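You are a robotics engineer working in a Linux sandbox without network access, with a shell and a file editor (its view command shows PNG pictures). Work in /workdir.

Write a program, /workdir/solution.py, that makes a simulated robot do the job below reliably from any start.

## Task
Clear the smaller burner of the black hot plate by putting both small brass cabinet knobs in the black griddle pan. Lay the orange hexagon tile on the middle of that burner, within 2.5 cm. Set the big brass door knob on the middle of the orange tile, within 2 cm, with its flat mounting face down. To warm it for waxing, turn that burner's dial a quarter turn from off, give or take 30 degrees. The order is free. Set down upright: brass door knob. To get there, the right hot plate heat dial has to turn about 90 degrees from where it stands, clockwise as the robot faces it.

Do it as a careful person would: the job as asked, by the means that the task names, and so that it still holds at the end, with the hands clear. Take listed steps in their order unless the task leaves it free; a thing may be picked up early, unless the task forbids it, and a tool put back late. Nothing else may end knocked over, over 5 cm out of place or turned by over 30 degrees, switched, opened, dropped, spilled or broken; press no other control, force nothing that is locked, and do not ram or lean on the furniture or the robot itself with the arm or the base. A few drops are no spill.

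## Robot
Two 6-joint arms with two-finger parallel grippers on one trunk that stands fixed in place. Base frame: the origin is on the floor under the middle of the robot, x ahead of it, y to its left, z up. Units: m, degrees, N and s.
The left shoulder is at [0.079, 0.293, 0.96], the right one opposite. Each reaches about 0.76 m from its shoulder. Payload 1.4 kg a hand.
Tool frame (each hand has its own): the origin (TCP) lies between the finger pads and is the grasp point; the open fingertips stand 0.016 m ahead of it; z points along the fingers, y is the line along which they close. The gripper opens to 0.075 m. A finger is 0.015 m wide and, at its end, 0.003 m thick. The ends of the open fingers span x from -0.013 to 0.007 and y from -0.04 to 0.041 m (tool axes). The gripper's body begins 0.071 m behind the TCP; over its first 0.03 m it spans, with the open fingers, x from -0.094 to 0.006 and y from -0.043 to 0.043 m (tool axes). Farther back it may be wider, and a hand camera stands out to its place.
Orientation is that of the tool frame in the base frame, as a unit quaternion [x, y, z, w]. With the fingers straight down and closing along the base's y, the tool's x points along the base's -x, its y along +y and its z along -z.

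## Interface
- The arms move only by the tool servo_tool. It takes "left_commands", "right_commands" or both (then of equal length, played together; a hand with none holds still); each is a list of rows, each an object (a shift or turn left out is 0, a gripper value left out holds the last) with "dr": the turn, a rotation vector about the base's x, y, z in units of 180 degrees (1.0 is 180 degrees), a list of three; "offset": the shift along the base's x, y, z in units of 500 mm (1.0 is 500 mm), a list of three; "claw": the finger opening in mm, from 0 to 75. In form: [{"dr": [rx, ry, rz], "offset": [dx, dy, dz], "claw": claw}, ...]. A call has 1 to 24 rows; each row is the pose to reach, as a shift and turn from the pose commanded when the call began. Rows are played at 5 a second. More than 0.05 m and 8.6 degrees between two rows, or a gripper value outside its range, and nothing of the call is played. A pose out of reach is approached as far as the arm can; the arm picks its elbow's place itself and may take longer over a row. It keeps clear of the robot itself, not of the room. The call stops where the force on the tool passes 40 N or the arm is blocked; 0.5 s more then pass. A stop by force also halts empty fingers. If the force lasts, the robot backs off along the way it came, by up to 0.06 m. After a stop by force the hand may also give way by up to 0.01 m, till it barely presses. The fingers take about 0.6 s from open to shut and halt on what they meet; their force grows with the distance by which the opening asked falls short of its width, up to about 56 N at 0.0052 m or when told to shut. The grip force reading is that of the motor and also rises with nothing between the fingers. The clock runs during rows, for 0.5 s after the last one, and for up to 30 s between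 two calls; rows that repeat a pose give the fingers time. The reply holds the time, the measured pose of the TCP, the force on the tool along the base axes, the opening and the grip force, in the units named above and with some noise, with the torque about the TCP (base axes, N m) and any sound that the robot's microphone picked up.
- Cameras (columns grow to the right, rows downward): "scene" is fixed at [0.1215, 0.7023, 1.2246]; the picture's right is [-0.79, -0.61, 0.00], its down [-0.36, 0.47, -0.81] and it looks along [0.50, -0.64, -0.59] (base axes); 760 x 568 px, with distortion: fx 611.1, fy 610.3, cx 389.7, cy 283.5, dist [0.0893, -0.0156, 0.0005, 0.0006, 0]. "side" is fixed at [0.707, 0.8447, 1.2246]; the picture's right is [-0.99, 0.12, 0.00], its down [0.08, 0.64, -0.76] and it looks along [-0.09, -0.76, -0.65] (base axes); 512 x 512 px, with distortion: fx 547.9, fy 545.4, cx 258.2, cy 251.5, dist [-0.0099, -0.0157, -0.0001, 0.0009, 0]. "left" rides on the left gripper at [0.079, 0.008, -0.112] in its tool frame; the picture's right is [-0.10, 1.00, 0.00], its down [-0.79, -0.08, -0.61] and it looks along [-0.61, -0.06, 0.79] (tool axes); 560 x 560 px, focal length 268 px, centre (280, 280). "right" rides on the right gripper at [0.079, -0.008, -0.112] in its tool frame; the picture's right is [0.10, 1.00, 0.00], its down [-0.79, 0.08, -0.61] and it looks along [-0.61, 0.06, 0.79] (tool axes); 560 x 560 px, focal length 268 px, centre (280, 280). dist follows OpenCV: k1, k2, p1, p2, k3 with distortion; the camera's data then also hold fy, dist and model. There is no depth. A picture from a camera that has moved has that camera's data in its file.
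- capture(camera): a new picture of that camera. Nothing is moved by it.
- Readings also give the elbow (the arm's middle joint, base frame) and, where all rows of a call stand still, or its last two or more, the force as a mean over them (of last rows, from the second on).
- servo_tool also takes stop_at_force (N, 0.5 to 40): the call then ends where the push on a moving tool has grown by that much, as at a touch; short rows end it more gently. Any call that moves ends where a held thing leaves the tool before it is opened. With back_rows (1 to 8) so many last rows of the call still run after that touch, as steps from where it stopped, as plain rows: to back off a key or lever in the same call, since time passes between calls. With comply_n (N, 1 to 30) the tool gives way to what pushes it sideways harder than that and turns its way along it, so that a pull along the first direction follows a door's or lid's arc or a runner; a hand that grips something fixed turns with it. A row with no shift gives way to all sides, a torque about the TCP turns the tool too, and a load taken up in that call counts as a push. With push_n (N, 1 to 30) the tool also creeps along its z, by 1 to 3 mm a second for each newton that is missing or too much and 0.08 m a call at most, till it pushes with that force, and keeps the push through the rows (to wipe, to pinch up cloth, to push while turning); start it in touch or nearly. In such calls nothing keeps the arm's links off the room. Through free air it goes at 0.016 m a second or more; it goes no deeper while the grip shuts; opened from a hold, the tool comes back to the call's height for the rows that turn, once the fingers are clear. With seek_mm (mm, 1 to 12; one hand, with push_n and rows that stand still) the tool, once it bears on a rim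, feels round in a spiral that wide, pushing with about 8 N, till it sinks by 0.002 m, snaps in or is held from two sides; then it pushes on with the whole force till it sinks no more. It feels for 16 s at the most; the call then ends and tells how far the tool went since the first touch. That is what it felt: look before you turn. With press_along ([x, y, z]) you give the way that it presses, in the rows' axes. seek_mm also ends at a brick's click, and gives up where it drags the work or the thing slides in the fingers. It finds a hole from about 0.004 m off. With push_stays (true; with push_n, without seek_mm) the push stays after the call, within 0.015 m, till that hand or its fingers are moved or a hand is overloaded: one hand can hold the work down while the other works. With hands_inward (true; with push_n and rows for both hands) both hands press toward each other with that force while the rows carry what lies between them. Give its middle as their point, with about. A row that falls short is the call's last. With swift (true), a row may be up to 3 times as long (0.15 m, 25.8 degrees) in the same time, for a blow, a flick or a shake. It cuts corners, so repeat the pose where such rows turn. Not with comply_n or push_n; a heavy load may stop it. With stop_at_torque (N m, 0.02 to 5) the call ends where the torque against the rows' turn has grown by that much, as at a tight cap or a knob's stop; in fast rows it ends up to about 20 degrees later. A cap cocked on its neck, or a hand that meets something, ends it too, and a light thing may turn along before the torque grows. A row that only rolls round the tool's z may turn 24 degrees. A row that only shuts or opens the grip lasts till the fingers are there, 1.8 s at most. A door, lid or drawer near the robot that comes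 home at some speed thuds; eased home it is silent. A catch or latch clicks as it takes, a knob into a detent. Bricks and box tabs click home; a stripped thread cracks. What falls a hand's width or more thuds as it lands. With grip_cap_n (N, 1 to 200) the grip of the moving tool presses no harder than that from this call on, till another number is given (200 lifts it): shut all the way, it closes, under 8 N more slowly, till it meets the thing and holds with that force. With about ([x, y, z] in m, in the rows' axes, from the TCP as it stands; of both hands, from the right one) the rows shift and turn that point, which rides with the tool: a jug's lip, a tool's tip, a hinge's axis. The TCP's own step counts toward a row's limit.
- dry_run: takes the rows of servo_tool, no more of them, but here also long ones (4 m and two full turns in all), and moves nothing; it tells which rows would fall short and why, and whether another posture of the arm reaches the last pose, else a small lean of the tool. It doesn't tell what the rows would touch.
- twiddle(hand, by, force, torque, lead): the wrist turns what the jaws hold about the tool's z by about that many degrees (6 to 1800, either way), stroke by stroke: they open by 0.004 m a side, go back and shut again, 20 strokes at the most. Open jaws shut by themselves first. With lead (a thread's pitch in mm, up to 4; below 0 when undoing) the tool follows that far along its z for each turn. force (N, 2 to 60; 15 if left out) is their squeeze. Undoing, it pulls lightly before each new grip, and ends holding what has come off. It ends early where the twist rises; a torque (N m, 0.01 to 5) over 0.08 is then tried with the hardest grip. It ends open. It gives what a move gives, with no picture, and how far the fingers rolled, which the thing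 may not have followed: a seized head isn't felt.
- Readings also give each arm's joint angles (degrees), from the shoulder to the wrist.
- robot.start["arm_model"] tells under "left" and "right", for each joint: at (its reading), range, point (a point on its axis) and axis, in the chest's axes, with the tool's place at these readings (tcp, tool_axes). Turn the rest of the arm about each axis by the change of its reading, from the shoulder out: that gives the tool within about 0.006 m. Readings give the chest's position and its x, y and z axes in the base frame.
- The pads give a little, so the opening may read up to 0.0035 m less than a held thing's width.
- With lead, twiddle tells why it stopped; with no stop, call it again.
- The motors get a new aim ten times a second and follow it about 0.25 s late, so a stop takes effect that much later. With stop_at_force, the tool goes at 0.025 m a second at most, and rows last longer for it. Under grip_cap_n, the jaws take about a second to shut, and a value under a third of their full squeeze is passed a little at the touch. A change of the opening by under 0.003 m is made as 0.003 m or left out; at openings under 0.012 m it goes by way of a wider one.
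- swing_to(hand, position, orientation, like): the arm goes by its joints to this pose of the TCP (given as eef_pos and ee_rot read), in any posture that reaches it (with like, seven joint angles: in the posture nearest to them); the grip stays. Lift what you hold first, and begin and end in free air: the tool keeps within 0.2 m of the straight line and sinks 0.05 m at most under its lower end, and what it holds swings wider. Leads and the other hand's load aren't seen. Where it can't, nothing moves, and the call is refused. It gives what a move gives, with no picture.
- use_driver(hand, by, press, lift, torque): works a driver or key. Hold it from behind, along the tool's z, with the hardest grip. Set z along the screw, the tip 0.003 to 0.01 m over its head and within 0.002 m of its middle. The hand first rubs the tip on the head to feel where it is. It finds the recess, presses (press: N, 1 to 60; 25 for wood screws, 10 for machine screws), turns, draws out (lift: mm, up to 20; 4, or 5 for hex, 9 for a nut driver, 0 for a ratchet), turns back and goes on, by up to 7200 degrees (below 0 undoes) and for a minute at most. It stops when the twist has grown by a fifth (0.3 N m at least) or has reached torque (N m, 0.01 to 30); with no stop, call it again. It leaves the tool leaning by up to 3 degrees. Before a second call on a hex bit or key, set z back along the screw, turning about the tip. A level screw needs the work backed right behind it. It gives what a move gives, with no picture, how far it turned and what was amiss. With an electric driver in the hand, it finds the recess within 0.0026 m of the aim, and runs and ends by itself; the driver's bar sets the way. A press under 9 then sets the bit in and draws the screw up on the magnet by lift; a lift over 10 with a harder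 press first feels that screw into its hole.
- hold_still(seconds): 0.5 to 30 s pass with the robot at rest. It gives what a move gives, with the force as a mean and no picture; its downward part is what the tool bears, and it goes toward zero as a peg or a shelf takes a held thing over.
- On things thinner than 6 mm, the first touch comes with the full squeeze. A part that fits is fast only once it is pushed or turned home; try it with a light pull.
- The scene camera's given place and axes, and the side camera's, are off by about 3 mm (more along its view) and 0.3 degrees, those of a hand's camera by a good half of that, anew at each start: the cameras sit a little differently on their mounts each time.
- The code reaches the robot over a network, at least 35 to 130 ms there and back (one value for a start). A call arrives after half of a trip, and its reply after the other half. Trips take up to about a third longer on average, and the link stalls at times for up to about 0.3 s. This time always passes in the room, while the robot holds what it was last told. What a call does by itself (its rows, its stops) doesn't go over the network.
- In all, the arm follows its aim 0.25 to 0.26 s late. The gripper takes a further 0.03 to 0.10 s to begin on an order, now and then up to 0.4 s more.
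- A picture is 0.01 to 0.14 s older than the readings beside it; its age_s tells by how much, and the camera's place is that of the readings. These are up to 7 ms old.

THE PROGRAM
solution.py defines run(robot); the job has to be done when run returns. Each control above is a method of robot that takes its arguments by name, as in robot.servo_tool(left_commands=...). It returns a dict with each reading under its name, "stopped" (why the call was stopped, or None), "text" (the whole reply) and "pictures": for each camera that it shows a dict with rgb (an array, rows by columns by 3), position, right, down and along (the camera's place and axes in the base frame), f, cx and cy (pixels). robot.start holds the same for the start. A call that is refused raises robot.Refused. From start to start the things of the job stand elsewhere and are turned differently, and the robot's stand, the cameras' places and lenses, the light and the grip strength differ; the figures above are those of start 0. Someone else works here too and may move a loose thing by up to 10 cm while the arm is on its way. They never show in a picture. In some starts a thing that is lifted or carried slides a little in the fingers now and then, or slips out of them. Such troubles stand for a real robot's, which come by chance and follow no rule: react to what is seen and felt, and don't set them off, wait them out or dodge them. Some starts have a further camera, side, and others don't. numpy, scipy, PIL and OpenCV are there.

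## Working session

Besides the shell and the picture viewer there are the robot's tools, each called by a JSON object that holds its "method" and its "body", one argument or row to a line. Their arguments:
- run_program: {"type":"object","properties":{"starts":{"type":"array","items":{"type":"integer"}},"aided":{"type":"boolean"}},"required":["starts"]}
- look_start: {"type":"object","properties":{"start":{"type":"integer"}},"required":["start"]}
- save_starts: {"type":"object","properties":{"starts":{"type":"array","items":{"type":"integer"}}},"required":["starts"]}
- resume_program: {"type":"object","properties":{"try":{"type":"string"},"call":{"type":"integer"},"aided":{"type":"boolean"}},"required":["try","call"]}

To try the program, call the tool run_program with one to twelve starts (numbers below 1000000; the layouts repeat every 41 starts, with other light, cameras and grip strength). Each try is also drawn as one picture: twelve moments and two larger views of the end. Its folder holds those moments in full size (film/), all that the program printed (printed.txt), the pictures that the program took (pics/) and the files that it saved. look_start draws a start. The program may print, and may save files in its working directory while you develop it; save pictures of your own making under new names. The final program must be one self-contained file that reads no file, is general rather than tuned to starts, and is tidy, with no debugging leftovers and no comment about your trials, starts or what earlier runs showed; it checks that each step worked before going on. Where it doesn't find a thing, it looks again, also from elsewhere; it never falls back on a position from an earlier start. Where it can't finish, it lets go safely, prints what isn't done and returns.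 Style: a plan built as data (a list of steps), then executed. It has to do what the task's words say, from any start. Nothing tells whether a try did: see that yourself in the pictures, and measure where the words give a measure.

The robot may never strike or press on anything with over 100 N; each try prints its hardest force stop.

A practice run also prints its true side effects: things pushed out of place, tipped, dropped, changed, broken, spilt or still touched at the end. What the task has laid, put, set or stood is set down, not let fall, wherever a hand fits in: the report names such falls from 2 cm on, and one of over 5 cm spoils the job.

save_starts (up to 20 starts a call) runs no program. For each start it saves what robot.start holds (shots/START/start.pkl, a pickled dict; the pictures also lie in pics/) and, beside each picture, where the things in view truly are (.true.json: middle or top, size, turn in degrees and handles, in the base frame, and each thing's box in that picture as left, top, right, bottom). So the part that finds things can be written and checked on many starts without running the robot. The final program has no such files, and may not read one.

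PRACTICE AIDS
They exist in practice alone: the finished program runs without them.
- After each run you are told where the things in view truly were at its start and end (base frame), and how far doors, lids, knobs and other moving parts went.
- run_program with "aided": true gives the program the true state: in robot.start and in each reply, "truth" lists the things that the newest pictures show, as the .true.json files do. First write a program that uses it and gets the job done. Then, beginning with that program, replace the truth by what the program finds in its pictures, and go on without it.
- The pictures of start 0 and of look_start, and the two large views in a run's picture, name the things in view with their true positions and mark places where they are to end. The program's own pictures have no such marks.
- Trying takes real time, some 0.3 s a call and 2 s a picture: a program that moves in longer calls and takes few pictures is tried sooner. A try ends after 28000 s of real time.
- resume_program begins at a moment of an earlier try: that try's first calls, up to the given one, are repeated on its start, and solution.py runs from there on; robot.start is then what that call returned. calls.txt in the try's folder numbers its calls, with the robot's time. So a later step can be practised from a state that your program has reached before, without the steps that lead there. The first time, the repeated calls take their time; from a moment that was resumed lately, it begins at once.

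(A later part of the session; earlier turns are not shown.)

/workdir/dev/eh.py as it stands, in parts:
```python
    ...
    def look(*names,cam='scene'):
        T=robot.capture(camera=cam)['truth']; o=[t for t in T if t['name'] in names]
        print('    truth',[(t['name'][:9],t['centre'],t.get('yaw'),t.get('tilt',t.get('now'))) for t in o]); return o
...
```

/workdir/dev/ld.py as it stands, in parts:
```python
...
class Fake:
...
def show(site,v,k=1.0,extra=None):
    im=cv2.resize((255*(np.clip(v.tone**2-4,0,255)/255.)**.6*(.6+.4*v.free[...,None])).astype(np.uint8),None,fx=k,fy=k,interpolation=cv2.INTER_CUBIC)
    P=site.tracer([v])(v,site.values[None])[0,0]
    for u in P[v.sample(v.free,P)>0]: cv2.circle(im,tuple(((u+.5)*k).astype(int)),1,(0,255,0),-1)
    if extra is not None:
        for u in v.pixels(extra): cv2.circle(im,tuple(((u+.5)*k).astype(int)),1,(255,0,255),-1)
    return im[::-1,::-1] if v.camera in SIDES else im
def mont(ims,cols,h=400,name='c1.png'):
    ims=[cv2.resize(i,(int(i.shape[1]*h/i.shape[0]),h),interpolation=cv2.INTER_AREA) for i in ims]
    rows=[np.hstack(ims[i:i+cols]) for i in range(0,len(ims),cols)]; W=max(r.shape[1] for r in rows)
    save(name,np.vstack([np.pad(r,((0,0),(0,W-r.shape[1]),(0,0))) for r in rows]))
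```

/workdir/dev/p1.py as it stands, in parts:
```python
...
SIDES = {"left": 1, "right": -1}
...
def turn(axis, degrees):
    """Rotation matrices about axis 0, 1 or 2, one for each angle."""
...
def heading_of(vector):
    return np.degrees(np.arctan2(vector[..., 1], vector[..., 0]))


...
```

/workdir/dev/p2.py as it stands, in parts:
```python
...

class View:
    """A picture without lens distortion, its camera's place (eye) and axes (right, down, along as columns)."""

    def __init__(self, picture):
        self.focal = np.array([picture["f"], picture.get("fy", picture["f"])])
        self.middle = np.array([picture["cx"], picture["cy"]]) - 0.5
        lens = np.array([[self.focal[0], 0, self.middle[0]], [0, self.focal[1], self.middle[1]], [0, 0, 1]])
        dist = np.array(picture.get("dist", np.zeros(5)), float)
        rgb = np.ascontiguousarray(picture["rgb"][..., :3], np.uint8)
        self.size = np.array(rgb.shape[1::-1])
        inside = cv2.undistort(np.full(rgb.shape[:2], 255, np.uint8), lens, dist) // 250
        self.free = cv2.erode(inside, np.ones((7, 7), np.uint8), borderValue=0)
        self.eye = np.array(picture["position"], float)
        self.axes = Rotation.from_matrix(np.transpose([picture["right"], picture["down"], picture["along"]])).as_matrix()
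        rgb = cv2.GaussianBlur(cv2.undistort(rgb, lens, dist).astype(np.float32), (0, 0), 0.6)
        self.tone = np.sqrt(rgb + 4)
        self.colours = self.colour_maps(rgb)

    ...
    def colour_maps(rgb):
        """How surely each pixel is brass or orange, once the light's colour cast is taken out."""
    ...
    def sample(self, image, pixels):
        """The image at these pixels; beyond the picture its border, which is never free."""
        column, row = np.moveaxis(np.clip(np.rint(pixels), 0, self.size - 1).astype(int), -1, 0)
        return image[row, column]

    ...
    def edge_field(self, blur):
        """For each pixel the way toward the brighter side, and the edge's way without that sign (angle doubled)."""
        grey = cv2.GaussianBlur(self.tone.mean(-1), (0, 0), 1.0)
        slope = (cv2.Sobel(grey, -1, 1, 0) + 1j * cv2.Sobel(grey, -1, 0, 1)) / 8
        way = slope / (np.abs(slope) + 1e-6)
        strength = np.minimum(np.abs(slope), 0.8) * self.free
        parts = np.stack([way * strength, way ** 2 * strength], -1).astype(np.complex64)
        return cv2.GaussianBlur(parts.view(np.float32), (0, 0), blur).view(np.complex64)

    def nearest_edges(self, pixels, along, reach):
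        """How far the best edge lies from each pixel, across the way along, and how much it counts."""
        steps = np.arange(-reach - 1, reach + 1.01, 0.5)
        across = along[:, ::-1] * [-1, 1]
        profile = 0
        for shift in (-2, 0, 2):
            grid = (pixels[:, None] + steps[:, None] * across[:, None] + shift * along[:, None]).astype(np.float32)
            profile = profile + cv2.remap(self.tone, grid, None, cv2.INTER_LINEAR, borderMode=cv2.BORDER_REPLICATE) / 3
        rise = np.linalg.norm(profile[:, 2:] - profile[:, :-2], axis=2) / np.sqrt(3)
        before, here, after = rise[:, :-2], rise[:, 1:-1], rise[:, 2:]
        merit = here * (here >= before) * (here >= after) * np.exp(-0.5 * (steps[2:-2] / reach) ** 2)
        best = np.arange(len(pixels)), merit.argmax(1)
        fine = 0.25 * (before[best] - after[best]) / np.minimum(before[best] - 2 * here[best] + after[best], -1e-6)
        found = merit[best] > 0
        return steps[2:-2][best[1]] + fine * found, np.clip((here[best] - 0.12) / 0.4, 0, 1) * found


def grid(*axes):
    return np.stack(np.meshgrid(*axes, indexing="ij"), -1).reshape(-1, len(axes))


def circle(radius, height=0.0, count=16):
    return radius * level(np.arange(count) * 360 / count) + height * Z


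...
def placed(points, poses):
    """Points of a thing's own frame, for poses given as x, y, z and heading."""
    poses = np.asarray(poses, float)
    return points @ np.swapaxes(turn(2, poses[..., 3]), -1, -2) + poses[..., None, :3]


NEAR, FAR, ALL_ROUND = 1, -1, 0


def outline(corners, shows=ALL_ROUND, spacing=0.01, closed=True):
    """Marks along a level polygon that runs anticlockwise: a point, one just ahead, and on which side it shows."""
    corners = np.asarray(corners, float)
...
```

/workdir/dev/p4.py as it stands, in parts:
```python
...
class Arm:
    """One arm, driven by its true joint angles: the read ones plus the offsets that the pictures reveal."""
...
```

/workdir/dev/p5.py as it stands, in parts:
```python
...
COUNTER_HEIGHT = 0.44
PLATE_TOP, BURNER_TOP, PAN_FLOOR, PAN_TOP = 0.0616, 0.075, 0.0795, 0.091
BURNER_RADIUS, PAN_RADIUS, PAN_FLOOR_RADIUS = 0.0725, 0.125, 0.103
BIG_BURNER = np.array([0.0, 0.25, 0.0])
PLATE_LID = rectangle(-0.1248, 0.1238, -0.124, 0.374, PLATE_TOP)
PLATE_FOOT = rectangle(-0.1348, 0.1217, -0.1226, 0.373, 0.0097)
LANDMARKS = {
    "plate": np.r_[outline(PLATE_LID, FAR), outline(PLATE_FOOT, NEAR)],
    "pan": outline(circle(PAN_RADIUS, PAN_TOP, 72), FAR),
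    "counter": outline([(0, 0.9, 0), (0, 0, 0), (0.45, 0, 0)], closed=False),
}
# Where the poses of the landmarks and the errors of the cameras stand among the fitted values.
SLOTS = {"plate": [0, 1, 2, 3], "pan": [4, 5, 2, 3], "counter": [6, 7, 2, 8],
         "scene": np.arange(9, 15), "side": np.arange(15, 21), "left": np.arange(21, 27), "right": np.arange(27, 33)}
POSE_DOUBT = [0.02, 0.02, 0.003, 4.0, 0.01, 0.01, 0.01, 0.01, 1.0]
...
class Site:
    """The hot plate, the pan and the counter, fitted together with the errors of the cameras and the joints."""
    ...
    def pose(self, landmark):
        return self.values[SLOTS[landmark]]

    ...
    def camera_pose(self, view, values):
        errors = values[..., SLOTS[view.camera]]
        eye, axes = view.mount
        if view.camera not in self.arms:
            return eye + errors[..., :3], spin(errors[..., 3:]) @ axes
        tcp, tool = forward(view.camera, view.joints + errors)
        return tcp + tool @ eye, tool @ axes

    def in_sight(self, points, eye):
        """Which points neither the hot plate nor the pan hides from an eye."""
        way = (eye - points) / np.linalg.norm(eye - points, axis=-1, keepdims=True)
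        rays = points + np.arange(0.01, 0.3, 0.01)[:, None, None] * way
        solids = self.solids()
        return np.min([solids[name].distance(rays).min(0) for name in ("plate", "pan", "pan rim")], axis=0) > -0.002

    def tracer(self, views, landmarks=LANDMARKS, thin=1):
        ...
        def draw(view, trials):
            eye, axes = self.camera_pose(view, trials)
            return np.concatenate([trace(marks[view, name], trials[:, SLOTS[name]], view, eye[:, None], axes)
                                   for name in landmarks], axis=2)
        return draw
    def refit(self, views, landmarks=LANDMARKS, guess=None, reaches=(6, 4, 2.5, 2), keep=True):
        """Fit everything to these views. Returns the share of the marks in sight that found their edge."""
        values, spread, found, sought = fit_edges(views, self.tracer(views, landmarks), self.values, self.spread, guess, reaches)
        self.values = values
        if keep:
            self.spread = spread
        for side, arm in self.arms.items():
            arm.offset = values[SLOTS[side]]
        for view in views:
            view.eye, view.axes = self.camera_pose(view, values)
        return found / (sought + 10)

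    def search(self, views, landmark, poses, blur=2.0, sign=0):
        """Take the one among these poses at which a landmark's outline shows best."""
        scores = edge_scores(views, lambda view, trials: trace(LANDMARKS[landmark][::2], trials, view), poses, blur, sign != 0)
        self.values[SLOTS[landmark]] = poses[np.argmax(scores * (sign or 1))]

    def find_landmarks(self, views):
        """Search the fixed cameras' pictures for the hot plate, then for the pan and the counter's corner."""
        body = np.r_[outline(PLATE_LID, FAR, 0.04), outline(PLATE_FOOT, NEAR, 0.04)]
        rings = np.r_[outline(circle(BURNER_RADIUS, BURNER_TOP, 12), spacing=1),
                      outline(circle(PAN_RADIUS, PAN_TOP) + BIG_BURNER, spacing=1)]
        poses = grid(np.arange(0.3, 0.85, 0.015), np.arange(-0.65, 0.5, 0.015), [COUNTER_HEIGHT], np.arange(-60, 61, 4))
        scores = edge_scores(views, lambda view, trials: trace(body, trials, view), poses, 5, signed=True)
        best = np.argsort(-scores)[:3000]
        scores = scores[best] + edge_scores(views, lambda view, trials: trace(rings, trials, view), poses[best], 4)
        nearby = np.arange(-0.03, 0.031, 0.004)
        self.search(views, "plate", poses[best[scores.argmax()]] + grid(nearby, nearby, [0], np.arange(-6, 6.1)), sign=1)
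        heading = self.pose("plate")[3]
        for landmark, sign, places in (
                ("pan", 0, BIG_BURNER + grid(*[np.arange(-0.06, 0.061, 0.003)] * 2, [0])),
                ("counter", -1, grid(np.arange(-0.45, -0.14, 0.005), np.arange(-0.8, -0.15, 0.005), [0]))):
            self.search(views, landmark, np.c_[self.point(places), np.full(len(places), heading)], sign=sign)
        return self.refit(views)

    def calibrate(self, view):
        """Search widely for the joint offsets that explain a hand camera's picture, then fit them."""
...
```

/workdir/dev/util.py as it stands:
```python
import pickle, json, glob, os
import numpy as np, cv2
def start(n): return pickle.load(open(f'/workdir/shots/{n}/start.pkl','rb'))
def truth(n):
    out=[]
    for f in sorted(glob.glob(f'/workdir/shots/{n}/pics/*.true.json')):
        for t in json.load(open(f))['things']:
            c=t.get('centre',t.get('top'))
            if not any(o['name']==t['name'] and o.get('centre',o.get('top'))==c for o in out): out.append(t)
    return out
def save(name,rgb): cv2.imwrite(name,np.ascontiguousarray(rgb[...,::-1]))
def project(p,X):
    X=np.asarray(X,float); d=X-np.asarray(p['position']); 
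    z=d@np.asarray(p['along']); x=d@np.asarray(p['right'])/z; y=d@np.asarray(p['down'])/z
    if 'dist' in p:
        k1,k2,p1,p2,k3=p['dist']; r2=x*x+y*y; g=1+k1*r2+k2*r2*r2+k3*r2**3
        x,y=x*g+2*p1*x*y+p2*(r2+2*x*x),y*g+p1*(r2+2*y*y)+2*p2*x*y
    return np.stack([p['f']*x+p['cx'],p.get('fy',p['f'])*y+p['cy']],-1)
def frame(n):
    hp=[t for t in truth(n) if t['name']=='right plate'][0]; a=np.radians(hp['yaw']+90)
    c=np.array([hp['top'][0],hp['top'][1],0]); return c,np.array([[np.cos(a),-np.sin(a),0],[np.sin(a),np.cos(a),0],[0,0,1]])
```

View /workdir/dev/c1.png

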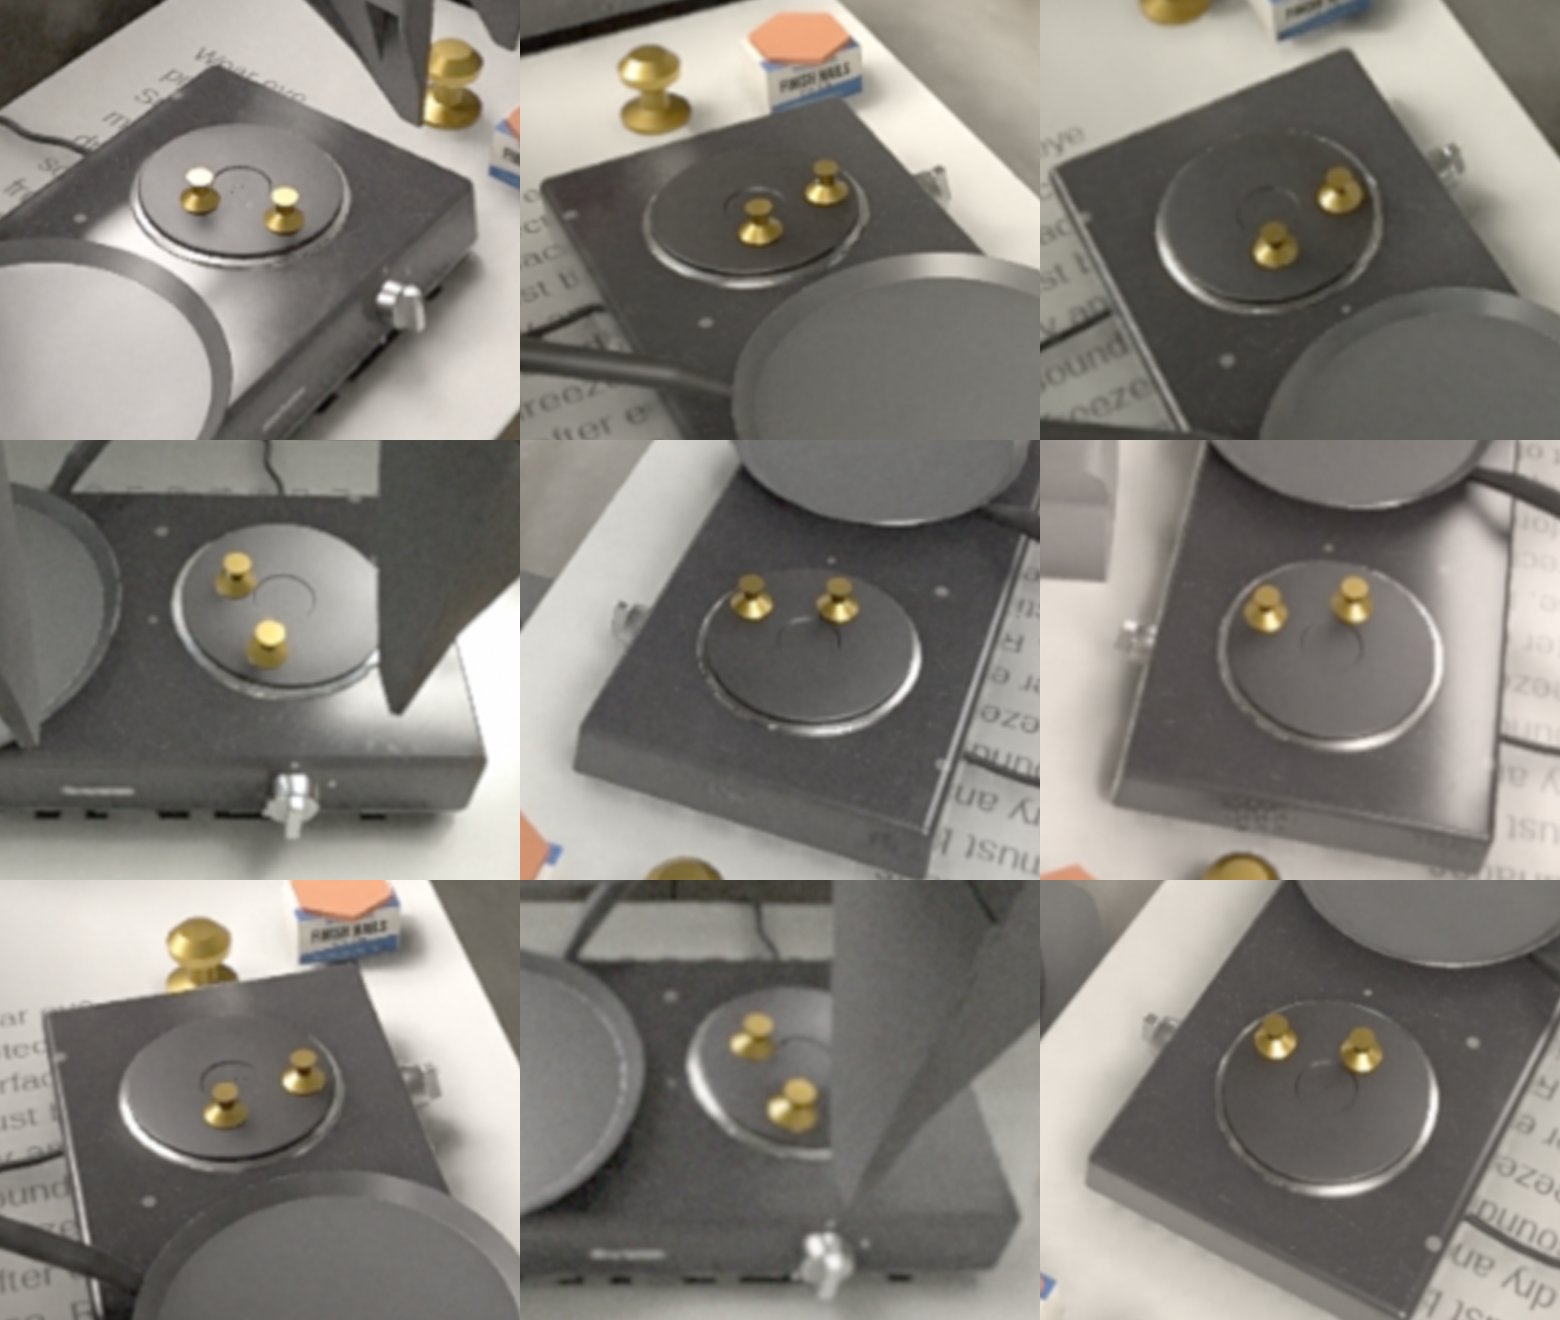

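```bash
cd /workdir/dev; python - <<'E'
s=open('p2.py').read()
i=s.index('    def nearest_edges'); j=s.index('def grid(')
s=s[:i]+'''    def nearest_edges(self, marks, reach):
        """How far the best edge lies outside each traced mark, in pixels, and how much it counts."""
        steps = np.arange(-reach - 1, reach + 1.01, 0.5)
        pixels, outward, contrast = marks[:, None, :2], marks[:, None, 2:4], marks[:, 4:]
        profile = 0
        for shift in (-2, 0, 2):
            places = (pixels + steps[:, None] * outward + shift * outward[..., ::-1] * [-1, 1]).astype(np.float32)
            profile = profile + cv2.remap(self.tone, places, None, cv2.INTER_LINEAR, borderMode=cv2.BORDER_REPLICATE) / 3
        rise = profile[:, 2:] - profile[:, :-2]
        rise = np.where(contrast == EITHER, np.abs(rise), rise * contrast)
        before, here, after = rise[:, :-2], rise[:, 1:-1], rise[:, 2:]
        merit = here * (here >= before) * (here >= after) * np.exp(-0.5 * (steps[2:-2] / reach) ** 2)
        best = np.arange(len(marks)), merit.argmax(1)
        fine = 0.25 * (before[best] - after[best]) / np.minimum(before[best] - 2 * here[best] + after[best], -1e-6)
        found = merit[best] > 0
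        return steps[2:-2][best[1]] + fine * found, np.clip((here[best] - 0.12) / 0.4, 0, 1) * found


'''+s[j:]
s=s.replace("self.tone = np.sqrt(rgb + 4)\n","self.tone = np.sqrt(rgb.mean(-1) + 4)\n").replace("cv2.GaussianBlur(self.tone.mean(-1), (0, 0), 1.0)","cv2.GaussianBlur(self.tone, (0, 0), 1.0)")
s=s.replace("self.colours = self.colour_maps(rgb)","self.colours = self.colour_maps(rgb); self.rgb = rgb")
s=s.replace('''class View:''','''NEAR, FAR, ALL_ROUND = 1, -1, 0
DARK, BRIGHT, EITHER = 1, -1, 0


class View:''')
i=s.index('NEAR, FAR, ALL_ROUND = 1, -1, 0\n\n\ndef outline')
s=s[:i]+'''def outline(corners, shows=ALL_ROUND, inside=EITHER, spacing=0.01, closed=True):
    """Marks along a level polygon that runs anticlockwise.

    Each holds a point, one just ahead of it, on which side of the thing it shows and how the inside looks.
    """
    corners = np.asarray(corners, float)
    marks = []
    for start, end in list(zip(corners, np.roll(corners, -1, 0)))[:None if closed else -1]:
        length = np.linalg.norm(end - start)
        count = max(int(length / spacing), 1)
        for part in (np.arange(count) + 0.5) / count:
            point = start + part * (end - start)
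            marks.append([*point, *(point + 0.0005 * (end - start) / length), shows, inside])
    return np.array(marks)


def trace(marks, poses, view, eye=None, axes=None):
    """For each pose and mark: its pixel (far outside if it does not show), the way outward and the inside's look."""
    points, ahead = placed(marks[:, :3], poses), placed(marks[:, 3:6], poses)
    way, sight = ahead - points, (view.eye if eye is None else eye) - points
    shown = (way[..., 1] * sight[..., 0] - way[..., 0] * sight[..., 1]) * marks[:, 6] >= 0
    pixels = view.pixels(points, eye, axes)
    outward = (view.pixels(ahead, eye, axes) - pixels)[..., ::-1] * [-1, 1]
    outward /= np.linalg.norm(outward, axis=-1, keepdims=True) + 1e-9
    return np.dstack([np.where(shown[..., None], pixels, -1e4), outward, np.broadcast_to(marks[:, 7], shown.shape)])


def edge_scores(views, draw, trials, blur):
    """For each trial, how well the marks that draw(view, trials) traces lie on edges."""
    scores = np.zeros(len(trials))
    for view in views:
        ways = view.edge_field(blur)
        for batch in np.array_split(np.arange(len(trials)), len(trials) // 1000 + 1):
            marks = draw(view, trials[batch])
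            back = marks[..., 2] - 1j * marks[..., 3]
            seen = view.sample(ways, marks[..., :2])
            match = np.where(marks[..., 4] == EITHER, seen[..., 1] * back ** 2, seen[..., 0] * back * marks[..., 4])
            scores[batch] += match.real.sum(-1)
    return scores


def fit_edges(views, draw, prior, spread, guess, reaches=(6, 4, 2.5, 2), noise=1.5):
    """Fit values, with a prior and its covariance, so that the traced marks lie on edges.

    Returns the values, their covariance, how many marks found an edge and how many were in sight.
    """
    values = np.array(guess, float)
    firmness = np.linalg.inv(spread)
    nudges = np.sqrt(np.diag(spread)) / 100
    for reach in reaches:
        slopes, misses, weights = [np.zeros((0, len(values)))], [np.zeros(0)], [np.zeros(0)]
        for view in views:
            marks = draw(view, values + np.r_[[0 * nudges], np.diag(nudges)])
            marks = marks[:, view.sample(view.free, marks[..., :2]).all(0)]
            if marks.size:
                miss, weight = view.nearest_edges(marks[0], reach)
                slopes.append(((marks[1:, :, :2] - marks[0, :, :2]) * marks[0, :, 2:4]).sum(-1).T / nudges)
                misses.append(miss)
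                weights.append(weight)
        slopes, misses, weights = np.concatenate(slopes), np.concatenate(misses), np.concatenate(weights)
        change = np.zeros(len(values))
        for width in np.maximum(reach / np.array([1, 2, 3, 3]), 1):
            trust = weights / (1 + ((misses - slopes @ change) / width) ** 2) ** 2
            covariance = np.linalg.inv(slopes.T * trust @ slopes / noise ** 2 + firmness)
            change = covariance @ (slopes.T @ (trust * misses) / noise ** 2 + firmness @ (prior - values))
        values = values + change
    return values, covariance, trust.sum(), len(trust)
'''
open('p2.py','w').write(s)
s=open('p5.py').read()
s=s.replace('''    "plate": np.r_[outline(PLATE_LID, FAR), outline(PLATE_FOOT, NEAR)],''','''    "plate": np.r_[outline(PLATE_LID, FAR, DARK), outline(PLATE_FOOT, NEAR, DARK),
                   outline(circle(0.0805, PLATE_TOP + 0.002, 72), NEAR, BRIGHT)],''')
s=s.replace("(0.45, 0, 0)], closed=False)","(0.45, 0, 0)], inside=BRIGHT, closed=False)").replace("for name in landmarks], axis=2)","for name in landmarks], axis=1)")
s=s.replace("self.values, self.spread, guess, reaches)","self.values, self.spread,\n                                                  self.values if guess is None else guess, reaches)")
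s=s.replace("blur=2.0, sign=0","blur=2.0").replace("poses, blur, sign != 0)","poses, blur)").replace("np.argmax(scores * (sign or 1))","scores.argmax()")
s=s.replace("outline(PLATE_LID, FAR, 0.04), outline(PLATE_FOOT, NEAR, 0.04)","outline(PLATE_LID, FAR, DARK, 0.04), outline(PLATE_FOOT, NEAR, DARK, 0.04)").replace(", 5, signed=True)",", 5)").replace(", sign=1)",")").replace(", sign=sign)",")")
s=s.replace("for landmark, sign, places","for landmark, places").replace('("pan", 0, ','("pan", ').replace('("counter", -1, ','("counter", ')
open('p5.py','w').write(s)
s=open('ld.py').read().replace("np.clip(v.tone**2-4,0,255)","v.rgb").replace("S.values[None])[0,0]","").replace("site.values[None])[0,0]","site.values[None])[0,:,:2]")
open('ld.py','w').write(s)
E
cat > t9.py <<'E'
# mean profiles across the model's edges, with cameras fitted to the true layout
from ld import *
import collections
acc=collections.defaultdict(list)
def E(c,sh,ins,sp=.01): return outline(c,sh,ins,sp,False)
parts={}
for nm,Rr,sh in (('lid',PLATE_LID,FAR),('foot',PLATE_FOOT,NEAR),('lidnear',PLATE_LID,NEAR)):
    for k,e in enumerate(('right','back','left','front')): parts[nm+' '+e]=E([Rr[k],Rr[(k+1)%4]],sh,DARK)
parts['ring near']=outline(circle(.0805,PLATE_TOP+.002,72),NEAR,BRIGHT); parts['ring far']=outline(circle(.0805,PLATE_TOP+.002,72),FAR,BRIGHT)
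parts['burner far']=outline(circle(.0725,BURNER_TOP,72),FAR,BRIGHT); parts['burner near']=outline(circle(.0725,BURNER_TOP,72),NEAR,BRIGHT)
parts['pan far']=outline(circle(.125,PAN_TOP,72)+[-.02,.24,0],FAR); parts['pan near']=outline(circle(.125,PAN_TOP,72)+[-.02,.24,0],NEAR)
parts['cfront']=E([(-.2396,.45,0),(-.2396,-.415,0)],0,BRIGHT); parts['cend']=E([(-.2396,-.415,0),(.2,-.415,0)],0,BRIGHT)
st=np.arange(-8,8.1,1.)
for n in range(0,60):
    r=Fake(n); arms={s:Arm(r,s) for s in SIDES}; S=Site(r,arms); c,R=frame(n); h=heading_of(R[:,0])
    S.values[:9]=[*c[:2],.44,h,*(c+R@[-.02,.24,0])[:2],*(c+R@[-.2396,-.415,0])[:2],h]; S.spread[:9,:9]=np.eye(9)*1e-10
    V=[S.view(k) for k in S.fixed]; S.refit(V,reaches=(8,6,4,3,2,2)); H=[S.view(k) for k in SIDES]; [S.calibrate(v) for v in H]
    for v in V+H:
        for k,m in parts.items():
            m=m[S.in_sight(S.point(m[:,:3]),v.eye)]
            t=trace(m,S.pose('plate')[None],v)[0]; t=t[v.sample(v.free,t[:,:2])>0]
            if len(t)<8: continue
            g=lambda d: cv2.remap(v.tone,(t[:,None,:2]+(st[:,None]+d)*t[:,None,2:4]).astype(np.float32),None,cv2.INTER_LINEAR)
            p=(g(.5)-g(-.5)); miss,w=v.nearest_edges(t,3)
            acc[k,v.camera in SIDES].append(np.r_[p.mean(0),np.abs(p).mean(0),np.median(miss[w>0]) if w.any() else np.nan,w.mean()])
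for k in sorted(acc):
    a=np.array(acc[k]); print('%-14s'%k[0],'hand' if k[1] else 'fix ',len(a),(a[:,:17].mean(0)*10).round().astype(int),'miss %.2f sd %.2f w %.2f'%(np.nanmedian(a[:,34]),np.nanstd(a[:,34]),a[:,35].mean()))
E
python t9.py
```

```text
burner far     fix  120 [-1 -1 -1  0  0  0 -1  0  2  1 -4 -5 -2  0  0  0  0] miss 1.45 sd 0.68 w 0.71
burner far     hand 111 [-1 -1  0  0 -1 -1 -1  0  1  0 -4 -5 -3 -1  0  0  0] miss 1.13 sd 0.87 w 0.71
burner near    fix  120 [  0   0   0   0   0   0   0   0  -2   0  11  11  -1 -10  -9  -5  -2] miss 0.73 sd 0.43 w 0.62
burner near    hand 115 [ -1   0   0   0   0   0   0  -1  -2   4  15  11  -3 -11  -9  -4  -1] miss 0.24 sd 0.52 w 0.67
cend           fix  108 [ -1  -1  -1   0   0   0  -4 -15 -24 -14   0   2   0   1   4   5   3] miss -0.03 sd 0.69 w 0.71
cend           hand 115 [ -1  -1  -1  -1  -1  -1  -7 -22 -33 -20  -2   3   3   2   1   4   8] miss 0.01 sd 0.08 w 1.00
cfront         fix  120 [  1   0   0   0   0   0  -4 -15 -24 -14  -1   0   0   0   0   0   0] miss -0.02 sd 0.06 w 0.95
cfront         hand 120 [  0   0   0   0   0  -2  -8 -18 -26 -16  -2   0   0   0   0   0   0] miss 0.02 sd 0.04 w 1.00
foot back      fix  52 [ 2  2  2  3  4  2  1  4  7  3 -1  0  1  1  1  1  1] miss -0.08 sd 1.05 w 0.78
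foot front     fix  30 [ 0  0  0 -1 -1 -1  0 -1 -6 -3  3  6  5  4  3  4  4] miss 2.12 sd 2.01 w 0.61
foot front     hand 119 [ 0 -1 -1 -2 -1 -1  1  1 -4 -2  4  7  5  4  4  4  4] miss 2.13 sd 1.27 w 0.73
foot left      fix  70 [1 1 1 1 1 0 1 3 7 4 1 1 1 2 2 3 3] miss 0.06 sd 0.62 w 0.84
foot left      hand 1 [ 3  1  0  1  1  0  1  3  5  3 -1 -1  0  1  1  2  4] miss 0.35 sd 0.00 w 0.89
foot right     fix  50 [ 2  1  1  1  0  0  0  4 10  7  2  2  2  2  2  2  1] miss 0.16 sd 0.54 w 0.92
foot right     hand 57 [2 2 2 4 6 2 0 5 7 4 2 1 1 1 1 1 1] miss 0.06 sd 1.01 w 0.91
lid back       fix  66 [ 0  0  0  1  3  1 -3  6 18  9  1  0  0  0  0  0  0] miss -0.01 sd 0.12 w 0.96
lid back       hand 117 [-2 -2 -2 -1  0  0  3 13 17  8  3  1  0  0  0  0  0] miss -0.23 sd 0.30 w 0.97
lid front      fix  89 [ 0  0  0  0  0  0  1  9 16  9  1  1  2  2  2  2  2] miss -0.00 sd 0.31 w 0.92
lid front      hand 1 [  0   0   0   1   0   1   0   9  26   6 -14  -2   1   1   1   1   1] miss 0.03 sd 0.00 w 0.99
lid left       fix  49 [ 0  0  0  0  0 -1  0 12 23 14  4  1  0  0  0  0  0] miss -0.01 sd 0.09 w 0.99
lid left       hand 62 [-2 -1  0  1  1  1 -1  4 14 13  7  3  1  0  0  0  0] miss 0.36 sd 0.52 w 0.97
lid right      fix  70 [ 0  0  0  0  0  0  2 15 27 13  1 -1 -1  0  0 -1  0] miss -0.02 sd 0.15 w 0.98
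lid right      hand 49 [ 0  0  0  0  0 -1 -1  9 17  6  0  0  0  0  0  0  0] miss -0.14 sd 0.32 w 0.97
lidnear back   fix  54 [ 0  0  0  2  8  9 -1 -7  4 10  6  2  1  1  1  1  1] miss 0.83 sd 0.94 w 0.94
lidnear front  fix  31 [ 0  0  0 -2 -4 -4 -2  1  4  5  3  2  2  1  0  0  0] miss 0.71 sd 0.58 w 0.79
lidnear front  hand 119 [-1 -1 -1 -2 -4 -4 -1  1  2  2  3  3  2  1  0  0  0] miss 0.66 sd 1.07 w 0.66
lidnear left   fix  70 [ 0  1  1  2  3  4  2 -2  0  4  3  1  0  0  0  0  0] miss 0.70 sd 1.71 w 0.82
lidnear left   hand 1 [ 1  1  1  0  3 14 11 -6 -9  2  4  0 -1 -1 -2  0  3] miss -2.63 sd 0.00 w 1.00
lidnear right  fix  50 [ 0  0  0  0  1  3  2 -1  2  4  3  1  0  0  0  0  1] miss 0.71 sd 1.37 w 0.77
lidnear right  hand 56 [ 0  0  0  2  9 11  1 -4  3  8  5  2  1  1  3  3  2] miss 0.33 sd 1.32 w 0.98
pan far        fix  120 [ 0 -1  0  0  0  0  1  3  5  3  2  1  1  1  1  1  1] miss 0.05 sd 0.10 w 0.94
pan far        hand 119 [-8 -7 -3  0  0  0  1  7  9  5  2  1  1  1  1  1  1] miss 0.02 sd 0.23 w 0.96
pan near       fix  120 [-1 -1 -1 -1 -1 -1  0 -2 -9 -9 -3  0  1  1  1  1  2] miss 0.34 sd 0.40 w 0.98
pan near       hand 119 [ -1  -2  -3  -3  -3  -2  -3  -7 -11  -8  -3   0   0   1   1   1   1] miss 0.05 sd 0.75 w 0.95
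ring far       fix  120 [-1 -1 -1  0  1  2  3  2 -4 -8 -4 -1  0  0  0  0  0] miss 1.05 sd 0.41 w 0.82
ring far       hand 115 [ 0  0  0  0  1  3  3  1 -4 -8 -7 -3  0  0  0  0  0] miss 1.32 sd 0.94 w 0.84
ring near      fix  120 [ -1  -3  -1   5  13  11  -1 -13 -14  -5   0   1   0   0   0   0   0] miss -0.51 sd 0.48 w 0.98
ring near      hand 119 [ -1  -3   0  11  15   6  -5 -10  -9  -4  -1   0   0   0   0   0   0] miss -0.89 sd 0.68 w 0.94
```

```bash
cd /workdir/dev; python - <<'E'
s=open('p5.py').read()
i=s.index('LANDMARKS = {'); j=s.index('# Where the poses')
s=s[:i]+'''LANDMARKS = {
    "plate": np.r_[outline(PLATE_LID, FAR, DARK), outline(PLATE_FOOT, NEAR, DARK, closed=False),
                   outline(PLATE_FOOT[[3, 0]], NEAR, BRIGHT, closed=False),
                   outline(circle(RING_RADIUS, RING_TOP, 72), NEAR, BRIGHT)],
    "pan": outline(circle(PAN_RADIUS, PAN_TOP, 72), FAR),
    "counter": outline([(0, 0.9, 0), (0, 0, 0), (0.45, 0, 0)], inside=BRIGHT, closed=False),
}
'''+s[j:]
s=s.replace("PLATE_TOP, BURNER_TOP, PAN_FLOOR, PAN_TOP = 0.0616, 0.075,","PLATE_TOP, RING_TOP, BURNER_TOP, PAN_FLOOR, PAN_TOP = 0.0616, 0.0655, 0.075,").replace("BURNER_RADIUS, PAN_RADIUS, PAN_FLOOR_RADIUS = 0.0725,","BURNER_RADIUS, RING_RADIUS, PAN_RADIUS, PAN_FLOOR_RADIUS = 0.0725, 0.0805,")
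open('p5.py','w').write(s)
E
cat > t7.py <<'E'
from ld import *
ims=[]; use=sys.argv[1]=='2'; E=[]
for n in eval(sys.argv[2]):
    r=Fake(n,use); arms={s:Arm(r,s) for s in SIDES}; S=Site(r,arms); c,R=frame(n); t0=time.time()
    V=[S.view(k) for k in S.fixed]; sh=[S.find_landmarks(V)]; t1=time.time()
    e0=(S.pose('plate')-[*c[:2],.44,heading_of(R[:,0])])*[1e3,1e3,1e3,1]
    loc=lambda k:(turn(2,-S.pose('plate')[3])@(S.pose(k)-S.pose('plate'))[:3])[:2]*1e3
    rel=lambda: np.r_[loc('pan')-[-20,240],loc('counter')-[-239.6,-415],(S.pose('counter')-S.pose('plate'))[3]]
    r0=rel()
    H=[S.view(k) for k in SIDES]; sh+=[S.calibrate(v) for v in H]
    for v in V+H: v.eye,v.axes=S.camera_pose(v,S.values)
    E.append(np.r_[e0,r0,rel()])
    if np.abs(E[-1][4:]).max()>3 or min(sh)<.55:
        print(n,e0,r0,rel(),(np.array(sh)*100).astype(int),arms['left'].offset,arms['right'].offset,'%.1f %.1f'%(t1-t0,time.time()-t1))
        ims+=[show(S,v) for v in V[:1]+H]
print('median abs',np.median(np.abs(E),0))
if ims: mont(ims[:12],3,420,'c%s.png'%sys.argv[1])
E
(OMP_NUM_THREADS=1 python t7.py 2 "range(60)" > o2.txt &  OMP_NUM_THREADS=1 python t7.py 1 "range(60)" > o1.txt; wait); cat o2.txt; echo; cat o1.txt
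```

```text
1 [-6.1  1.3 -1.1  0. ] [  0.7   1.   -0.6 115.2  -0.1] [  0.8   0.6  -0.6 115.1  -0.1] [72 56 33] [ 0.4 -1.   1.9 -1.8  0.   1. ] [ 0.1  2.1  0.  -3.2 -6.4  0.1] 4.1 1.0
2 [ 0.6  1.  -0.8  1.4] [ 6.7  0.3 -7.  10.1 -1.3] [ 5.9 -0.4 -7.2  8.5 -1.2] [66 62 63] [ 0.5  0.9 -0.2  0.4  0.1  1.6] [-0.1  0.6  1.  -0.6 -1.1 -0.7] 4.1 1.1
3 [ 1.4 -1.4 -0.6  0.7] [ 2.6  0.4 -4.2  3.5 -0.7] [ 1.5  0.1 -2.5  2.1 -0.4] [74 73 69] [ 1.7  0.7 -0.3  1.4  2.2 -3.9] [-1.1  0.7  0.3  0.5 -0.5  1.8] 4.2 1.1
4 [-3.9 11.1 -4.7  0.1] [ 0.2 -2.4 -0.4  3.9 -0. ] [ 0.3 -2.1 -0.2  2.7 -0. ] [74 64 72] [1.3 0.2 0.9 0.9 0.1 2. ] [ 1.5  0.5  0.8 -1.3 -0.2 -2.6] 3.9 1.1
10 [-1.1 -4.2 -2.2 -0.1] [-0.2  1.4 -0.8 -3.  -0. ] [ 0.3  0.5 -0.6 -3.1 -0. ] [78 78 71] [ 0.3  0.7 -0.3  0.6 -0.1  4.2] [-0.8 -1.1  1.1 -0.1 -0.2 -1.7] 4.1 1.1
14 [ 0.8  0.8 -0.7  1.6] [ 7.4 -0.  -8.8  9.2 -1.5] [ 6.7 -0.5 -9.1  8.5 -1.4] [68 62 58] [-0.7  0.5 -0.1 -0.9 -2.  -0.3] [ 0.3  0.2  1.2  0.   2.1 -0. ] 3.9 0.9
16 [ 1.5  2.9  0.5 -0. ] [ 0.   0.9  0.3  3.6 -0. ] [0.3 0.3 0.7 2.1 0. ] [76 66 77] [-0.2 -0.6  1.  -2.1 -0.7  1.1] [ 0.9  0.3 -0.  -0.3  1.3 -0.1] 4.0 1.1
17 [-3.1 -1.4 -1.5 -0. ] [-0.2  7.2 -1.7 11.2  0. ] [-0.1  7.2 -0.2 10.9  0.1] [69 56 53] [-1.1 -1.2  0.8 -2.5 -0.3 -5.8] [-1.3  0.9 -0.1 -1.7 -1.3 -0.3] 4.1 1.1
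22 [-1.9  0.8 -2.2  0.4] [-4.8 26.  -1.1 -0.3 -0.2] [-4.9 26.  -1.3 -0.7 -0.2] [63 64 70] [ 0.2  0.4 -0.1  0.7 -1.2 -2. ] [ 0.4 -0.8  0.6 -2.3  0.4 -0.1] 4.0 1.1
23 [-0.8  3.2 -1.1  0.2] [-0.3  1.8  0.9 12.6  0. ] [-0.3  0.8  1.9 11.8  0.1] [74 70 66] [-0.  -0.8  1.9 -2.9  0.9 -0.4] [-0.3  2.3 -0.1 -3.3 -0.1 -1.9] 4.2 1.1
24 [ 0.1 -1.1 -0.6  0.1] [ -1.6 -17.1  -1.8 -10.7  -0. ] [ -1.5 -17.4  -2.  -10.2  -0. ] [61 67 61] [ 1.9  1.5 -1.5  4.7  0.5 -0.7] [-0.2 -0.6 -0.3  3.2  2.4  0.4] 4.1 1.0
26 [-3.8  4.1  1.2  1.2] [ 5.1 -0.1 -6.7  7.4 -1.1] [ 4.9 -0.7 -6.1  4.7 -1. ] [68 61 59] [-0.5 -2.1  2.  -1.7 -2.3 -3.3] [-1.4  1.3  1.1 -2.3  0.7  0.7] 4.1 1.1
31 [ 0.6 -1.9  0.1  1. ] [ 4.  -0.2 -5.4  4.4 -0.8] [ 3.6 -0.9 -4.9  3.5 -0.7] [71 66 69] [-0.9 -0.1  0.4 -1.4 -0.8 -1.2] [-0.1  1.2 -0.1  1.4 -1.2 -2.5] 4.1 1.0
40 [-1.6  2.  -0.   2.6] [ 10.3  -0.1 -15.9  12.5  -2.4] [  9.8  -0.7 -16.   12.2  -2.3] [59 61 56] [-1.  -0.9  1.4 -3.9 -0.4 -0.1] [ 0.6 -0.   0.3 -2.   1.6  0.5] 4.0 1.1
42 [-0.7 -4.4 -0.6  0.1] [ -0.3  -1.3   0.5 120.7  -0. ] [  0.3  -0.    0.1 120.7  -0. ] [57 74 41] [-0.6 -0.5  0.8 -0.6  0.3 -0.1] [ 1.7  1.7 -0.1 -2.1 -6.9  1.2] 4.0 1.0
44 [-4.8 -1.  -0.4 -0.1] [-8.6 26.  -0.2  1.4 -0.1] [-8.7 25.9 -0.2 -0.5 -0.1] [78 67 58] [ 1.8 -0.1  0.1  1.7  2.3 -3.4] [-3.4  1.   2.  -0.9 -2.  -0.6] 3.9 1.1
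51 [-1.1  6.5 -0.4 -0.1] [ 0.4 -0.9 -0.2  3.6 -0.1] [ 0.4 -1.   0.2  1.7 -0. ] [68 75 75] [ 0.7  0.1  0.5  0.6 -0.5  4.4] [ 0.5 -0.3  0.8 -1.2 -0.1 -0.5] 4.2 1.1
52 [1.5 2.  0.  0. ] [-4.1 28.   1.   0.1  0.1] [-4.  27.9  1.   0.7  0.1] [78 71 67] [ 0.6  0.3 -0.  -0.3  1.3  1.9] [ 0.7  0.4 -0.6  0.2  1.2  0. ] 4.1 1.0
59 [-7.3 12.9 -5.1 -0.2] [ 1.3 -2.1  2.4  4.9  0. ] [ 1.2 -1.9  2.1  4.2  0. ] [66 69 74] [ 0.2 -1.5  2.8 -2.4 -0.7  0. ] [ 1.5  2.4 -0.1 -0.9 -0.6 -3. ] 4.1 1.2
median abs [1.5 1.9 0.8 0.1 0.4 0.4 0.5 1.4 0.  0.4 0.5 0.4 1.3 0. ]

2 [ 1.8  1.6 -0.8  1.6] [ 6.9 -0.2 -7.3 10.8 -1.3] [ 5.  -1.2 -7.5  8.5 -1.1] [68 63 63] [ 0.2  0.8 -0.2  0.4 -0.1  1.1] [-0.1  0.6  1.3 -1.1 -1.1 -0.9] 2.1 1.1
4 [ 5.9 -7.1 -0.3  1.2] [  4.8   1.1  -2.8 235.8  -1.2] [  4.2   0.2  -3.3 234.7  -1.1] [58 57 48] [-0.1  0.4  0.9 -0.6 -0.   0.9] [-0.1 -0.2  0.2 -0.7  0.3 -4.2] 2.1 1.0
6 [ 2.3 -1.5  0.4  0. ] [ -0.1  -0.   -0.4 227.4  -0.2] [  0.   -0.3  -0.2 227.1  -0.1] [73 64 56] [ 0.2  0.4  0.8 -1.7 -1.2 -1.1] [-0.1  0.1 -0.1  1.2  1.1 -1.2] 2.2 1.0
7 [-3.3  1.3 -0.   0.7] [ 3.4  1.8 -4.6 18.2 -0.8] [ 3.8  0.5 -4.3 17.9 -0.7] [66 64 52] [ 0.5  0.5 -0.1  0.3  0.8 -4.3] [ 1.2  0.9  0.7  0.9  1.7 -1.2] 2.0 1.0
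8 [-2.6  4.9 -1.2  0.1] [  1.7   1.6   0.3 227.8  -0.2] [  1.5   0.2   0.4 227.3  -0.1] [69 69 64] [-0.2  0.1  1.5 -0.1 -2.   0.9] [-0.3  1.3  0.6  0.9 -3.   1. ] 2.1 1.0
12 [ 9.3 -5.3  1.3 -0.3] [ -0.2   0.6   0.  227.1  -0. ] [ -0.   -0.6   0.2 227.2  -0. ] [72 62 59] [ 0.1  0.3 -0.5 -0.4  0.9 -0.5] [-0.8 -0.6  0.5 -0.5 -1.1 -2.8] 2.2 1.1
15 [ 5.8 -2.3  0.8  0.3] [ 0.1 -0.1 -0.3 -0.8 -0. ] [ 0.2 -0.7 -0.6 -3.6 -0.1] [80 74 56] [-0.1  0.5 -0.7  0.3 -0.4  2.5] [-2.2  1.   1.4 -0.5  0.6 -6.5] 2.2 1.1
16 [ 0.1  4.6  0.6 -0.1] [ 1.9 25.2  1.1  3.5  0.1] [ 1.6 25.1  1.5  2.7  0.1] [73 64 76] [-0.4 -0.7  0.8 -1.6 -1.   0.8] [ 0.7  0.5  0.  -0.5  1.  -0.3] 2.2 1.1
19 [  0.  -10.1  -3.5  -0.1] [-0.8  2.9 -1.5 -4.3  0. ] [-0.4  1.5 -0.7 -4.1  0. ] [82 70 73] [-0.3  0.7 -0.4 -0.7  0.2  0.2] [-1.3 -1.6  1.1 -0.7 -0.2  2. ] 2.0 1.1
21 [-3.  -2.6  1.3 -0.2] [-3.6 24.6  0.3  0.7 -0. ] [-3.5 24.7  0.5  0.3  0. ] [71 62 67] [ 0.3  0.8 -0.2  2.2 -0.7 -0.6] [ 0.  -0.4  0.7  1.1  0.3 -1. ] 2.1 1.0
22 [ 0.2  3.5 -1.   0.1] [-6.8 25.8  0.5  1.3  0. ] [-6.5 25.7  0.1  0.2  0. ] [56 65 71] [ 0.5  0.3 -0.5  1.1 -1.4 -1.7] [ 0.5 -0.5  0.5 -2.5 -0.   0.1] 2.1 1.0
23 [ 3.6 -0.1 -1.   1.6] [ 5.4  0.4 -7.5  6.8 -1.2] [ 4.3 -0.6 -6.2  5.3 -1. ] [64 68 64] [ 0.2 -0.3  1.  -2.7  1.6 -0.2] [ 0.3  0.5 -0.2 -1.8  1.3 -1.3] 2.2 0.8
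24 [-1.7 -8.1 -2.7  1.5] [ 5.6 -1.2 -8.1  5.2 -1.2] [ 4.7 -0.4 -7.9  3.7 -1.1] [61 64 63] [ 0.   1.9 -0.6  3.5  0.  -3. ] [-0.7  0.3  0.5  1.4  1.9 -0.5] 1.8 1.0
26 [-8.1  7.   0.4  1.6] [ 5.7  2.8 -9.4 12.5 -1.4] [ 5.7  0.8 -8.   1.  -1.2] [60 61 56] [ 0.4 -2.6  2.3 -1.5 -1.8 -2.3] [-0.3  1.   0.5 -1.1  1.3  2. ] 2.1 1.0
32 [-4.1  5.6 -0.7 -0.1] [ -0.2  -0.2   0.7 225.9   0.1] [  0.1  -1.    1.  226.5   0.1] [72 69 54] [-0.1  0.7  0.9 -0.1 -0.3  2.8] [0.9 1.1 0.4 0.7 2.8 5.5] 2.1 1.2
33 [ 4.9  0.8 -1.2  1.3] [ 5.1 -0.9 -4.8 26.3 -1. ] [ 4.6 -1.2 -4.1 25.1 -0.9] [65 59 49] [-1.6  2.2 -1.1  1.4 -2.3 -2.3] [ 0.4  2.5  0.2 -4.5  1.2  4.5] 2.4 1.2
34 [ 1.  -5.9  0.8 -0.3] [-0.9 -1.1  1.2 16.5  0.1] [-0.   0.3  1.2 15.9  0. ] [80 74 58] [-1.3 -0.   0.2  0.5 -1.4  0.1] [-0.6  2.1  0.8 -4.3 -0.5 -4.2] 2.1 1.2
36 [ 3.3  4.2 -0.2 -0.5] [ 0.6 -2.7  1.7  3.5  0.2] [ 0.5 -2.5  0.9  2.   0.1] [73 70 65] [ 0.4  0.4 -0.1 -1.5 -1.3 -0.3] [-0.2 -1.8  0.9 -3.5 -1.4 -2.7] 1.8 1.2
37 [ 3.4  3.1 -0.2  1.9] [ 7.8  0.9 -9.7  7.8 -1.7] [ 7.8 -0.5 -9.4  7.5 -1.7] [63 57 58] [ 0.8 -1.2  0.8 -1.6  1.1 -0.4] [ 0.1  0.5 -0.5 -3.2  1.   0.1] 2.2 1.0
40 [-1.2  2.7 -0.3  2.8] [  9.3  -1.1 -16.7  13.3  -2.3] [  8.4  -1.3 -15.8  11.4  -2.2] [64 63 57] [-1.2 -0.7  1.  -3.6 -0.4 -0.5] [ 0.5  0.3 -0.3 -1.6  1.6  0.1] 1.9 1.1
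41 [-3.6  5.6 -0.1  1.9] [ 6.9  2.  -8.  74.8 -1.6] [ 6.4  1.8 -7.  74.6 -1.5] [59 50 41] [-0.1 -1.3  1.6 -1.4 -2.2  1.9] [-0.3  1.   0.7 -2.5  0.1  2.5] 2.0 1.1
42 [ 0.1 -4.3 -1.5  0.2] [   0.6   -2.6   -1.5 -255.4   -0.3] [   0.5   -0.     0.1 -253.    -0. ] [59 72 68] [-0.3 -0.3  0.5 -0.7  0.2  0.2] [-0.3 -0.6  0.7 -1.5 -0.1  1.4] 2.1 1.0
44 [-7.4 -1.6  0.4  0. ] [-2.3 26.8  0.3  0.  -0. ] [-2.3 26.3  0.2 -2.9 -0.1] [77 68 62] [ 2.1 -0.3  0.4  1.6  2.5 -3.4] [-3.3  0.5  2.  -0.5 -1.8 -0.8] 2.1 1.0
45 [-1.   2.   1.5  1.3] [ 5.6 -1.  -7.9  5.9 -1.2] [ 3.7 -1.3 -7.   5.5 -0.9] [73 66 66] [ 0.7  0.7  0.3  0.9 -0.   0.7] [ 0.7  0.1  0.5 -1.  -0.  -3.4] 2.2 1.0
47 [-1.1 -7.1 -5.1  0.3] [ 1.6  2.8 -3.1 -1.9 -0.4] [ 1.7  1.3 -2.4 -2.5 -0.2] [75 69 75] [-0.8  0.2  0.6 -0.7 -0.7 -1.8] [-0.9  0.9  0.1  0.6  1.2 -2. ] 2.1 1.1
49 [-4.6 -6.9  1.  -0.2] [-5.9 27.1  0.4 -1.3 -0. ] [-5.9 27.   0.2 -2.  -0. ] [75 63 68] [-0.8  0.1 -0.3  1.7 -1.4  0.6] [-1.4  0.8  0.1  2.2 -2.1  0.3] 2.2 1.1
52 [-0.3  2.6 -0.   0.2] [-2.9 27.3  0.9  0.3  0. ] [-2.8 27.2  1.   0.4  0.1] [75 72 64] [ 0.5  0.2  0.2 -0.5  1.4  1.8] [ 0.5  0.3 -0.3 -0.   1.2 -0.3] 2.2 1.0
53 [-0.8 -5.3 -0.2  0.1] [-5.5 25.6  0.1  0.4 -0.1] [-5.5 25.6  0.1  0.  -0. ] [72 69 69] [ 0.4  0.1 -0.2  0.7  1.2 -0.8] [-0.3 -0.4  0.8 -0.7 -0.8 -3.1] 2.1 1.0
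55 [-0.3 -4.  -1.2  2.2] [  8.5  -0.3 -10.6   7.6  -1.7] [  7.2   0.6 -10.6   5.8  -1.5] [59 63 55] [-0.8  0.1  1.  -1.5 -1.4 -1.2] [ 0.1  1.  -0.3  1.   2.4 -0.8] 2.1 1.1
57 [  0.5 -11.   -2.6  -0.8] [-2.1  4.1  4.6 -8.5  0.7] [-1.7  3.1  4.7 -9.1  0.6] [64 65 66] [-0.2 -0.6  0.7 -2.4 -0.   1.3] [-3.1  0.8  0.4 -1.3  0.9 -3.9] 2.1 1.1
59 [ 3.3 -1.  -1.3  1.4] [ 7.2  1.  -9.3  5.7 -1.5] [ 7.2 -0.  -9.6  5.7 -1.5] [58 67 62] [-0.1 -0.5  0.7 -1.7 -0.3 -0.1] [-0.2  1.6 -1.   0.8 -0.2 -4.5] 2.2 1.2
median abs [2.  3.5 0.8 0.2 0.6 0.8 0.8 1.7 0.1 0.6 0.6 0.7 1.9 0.1]
```

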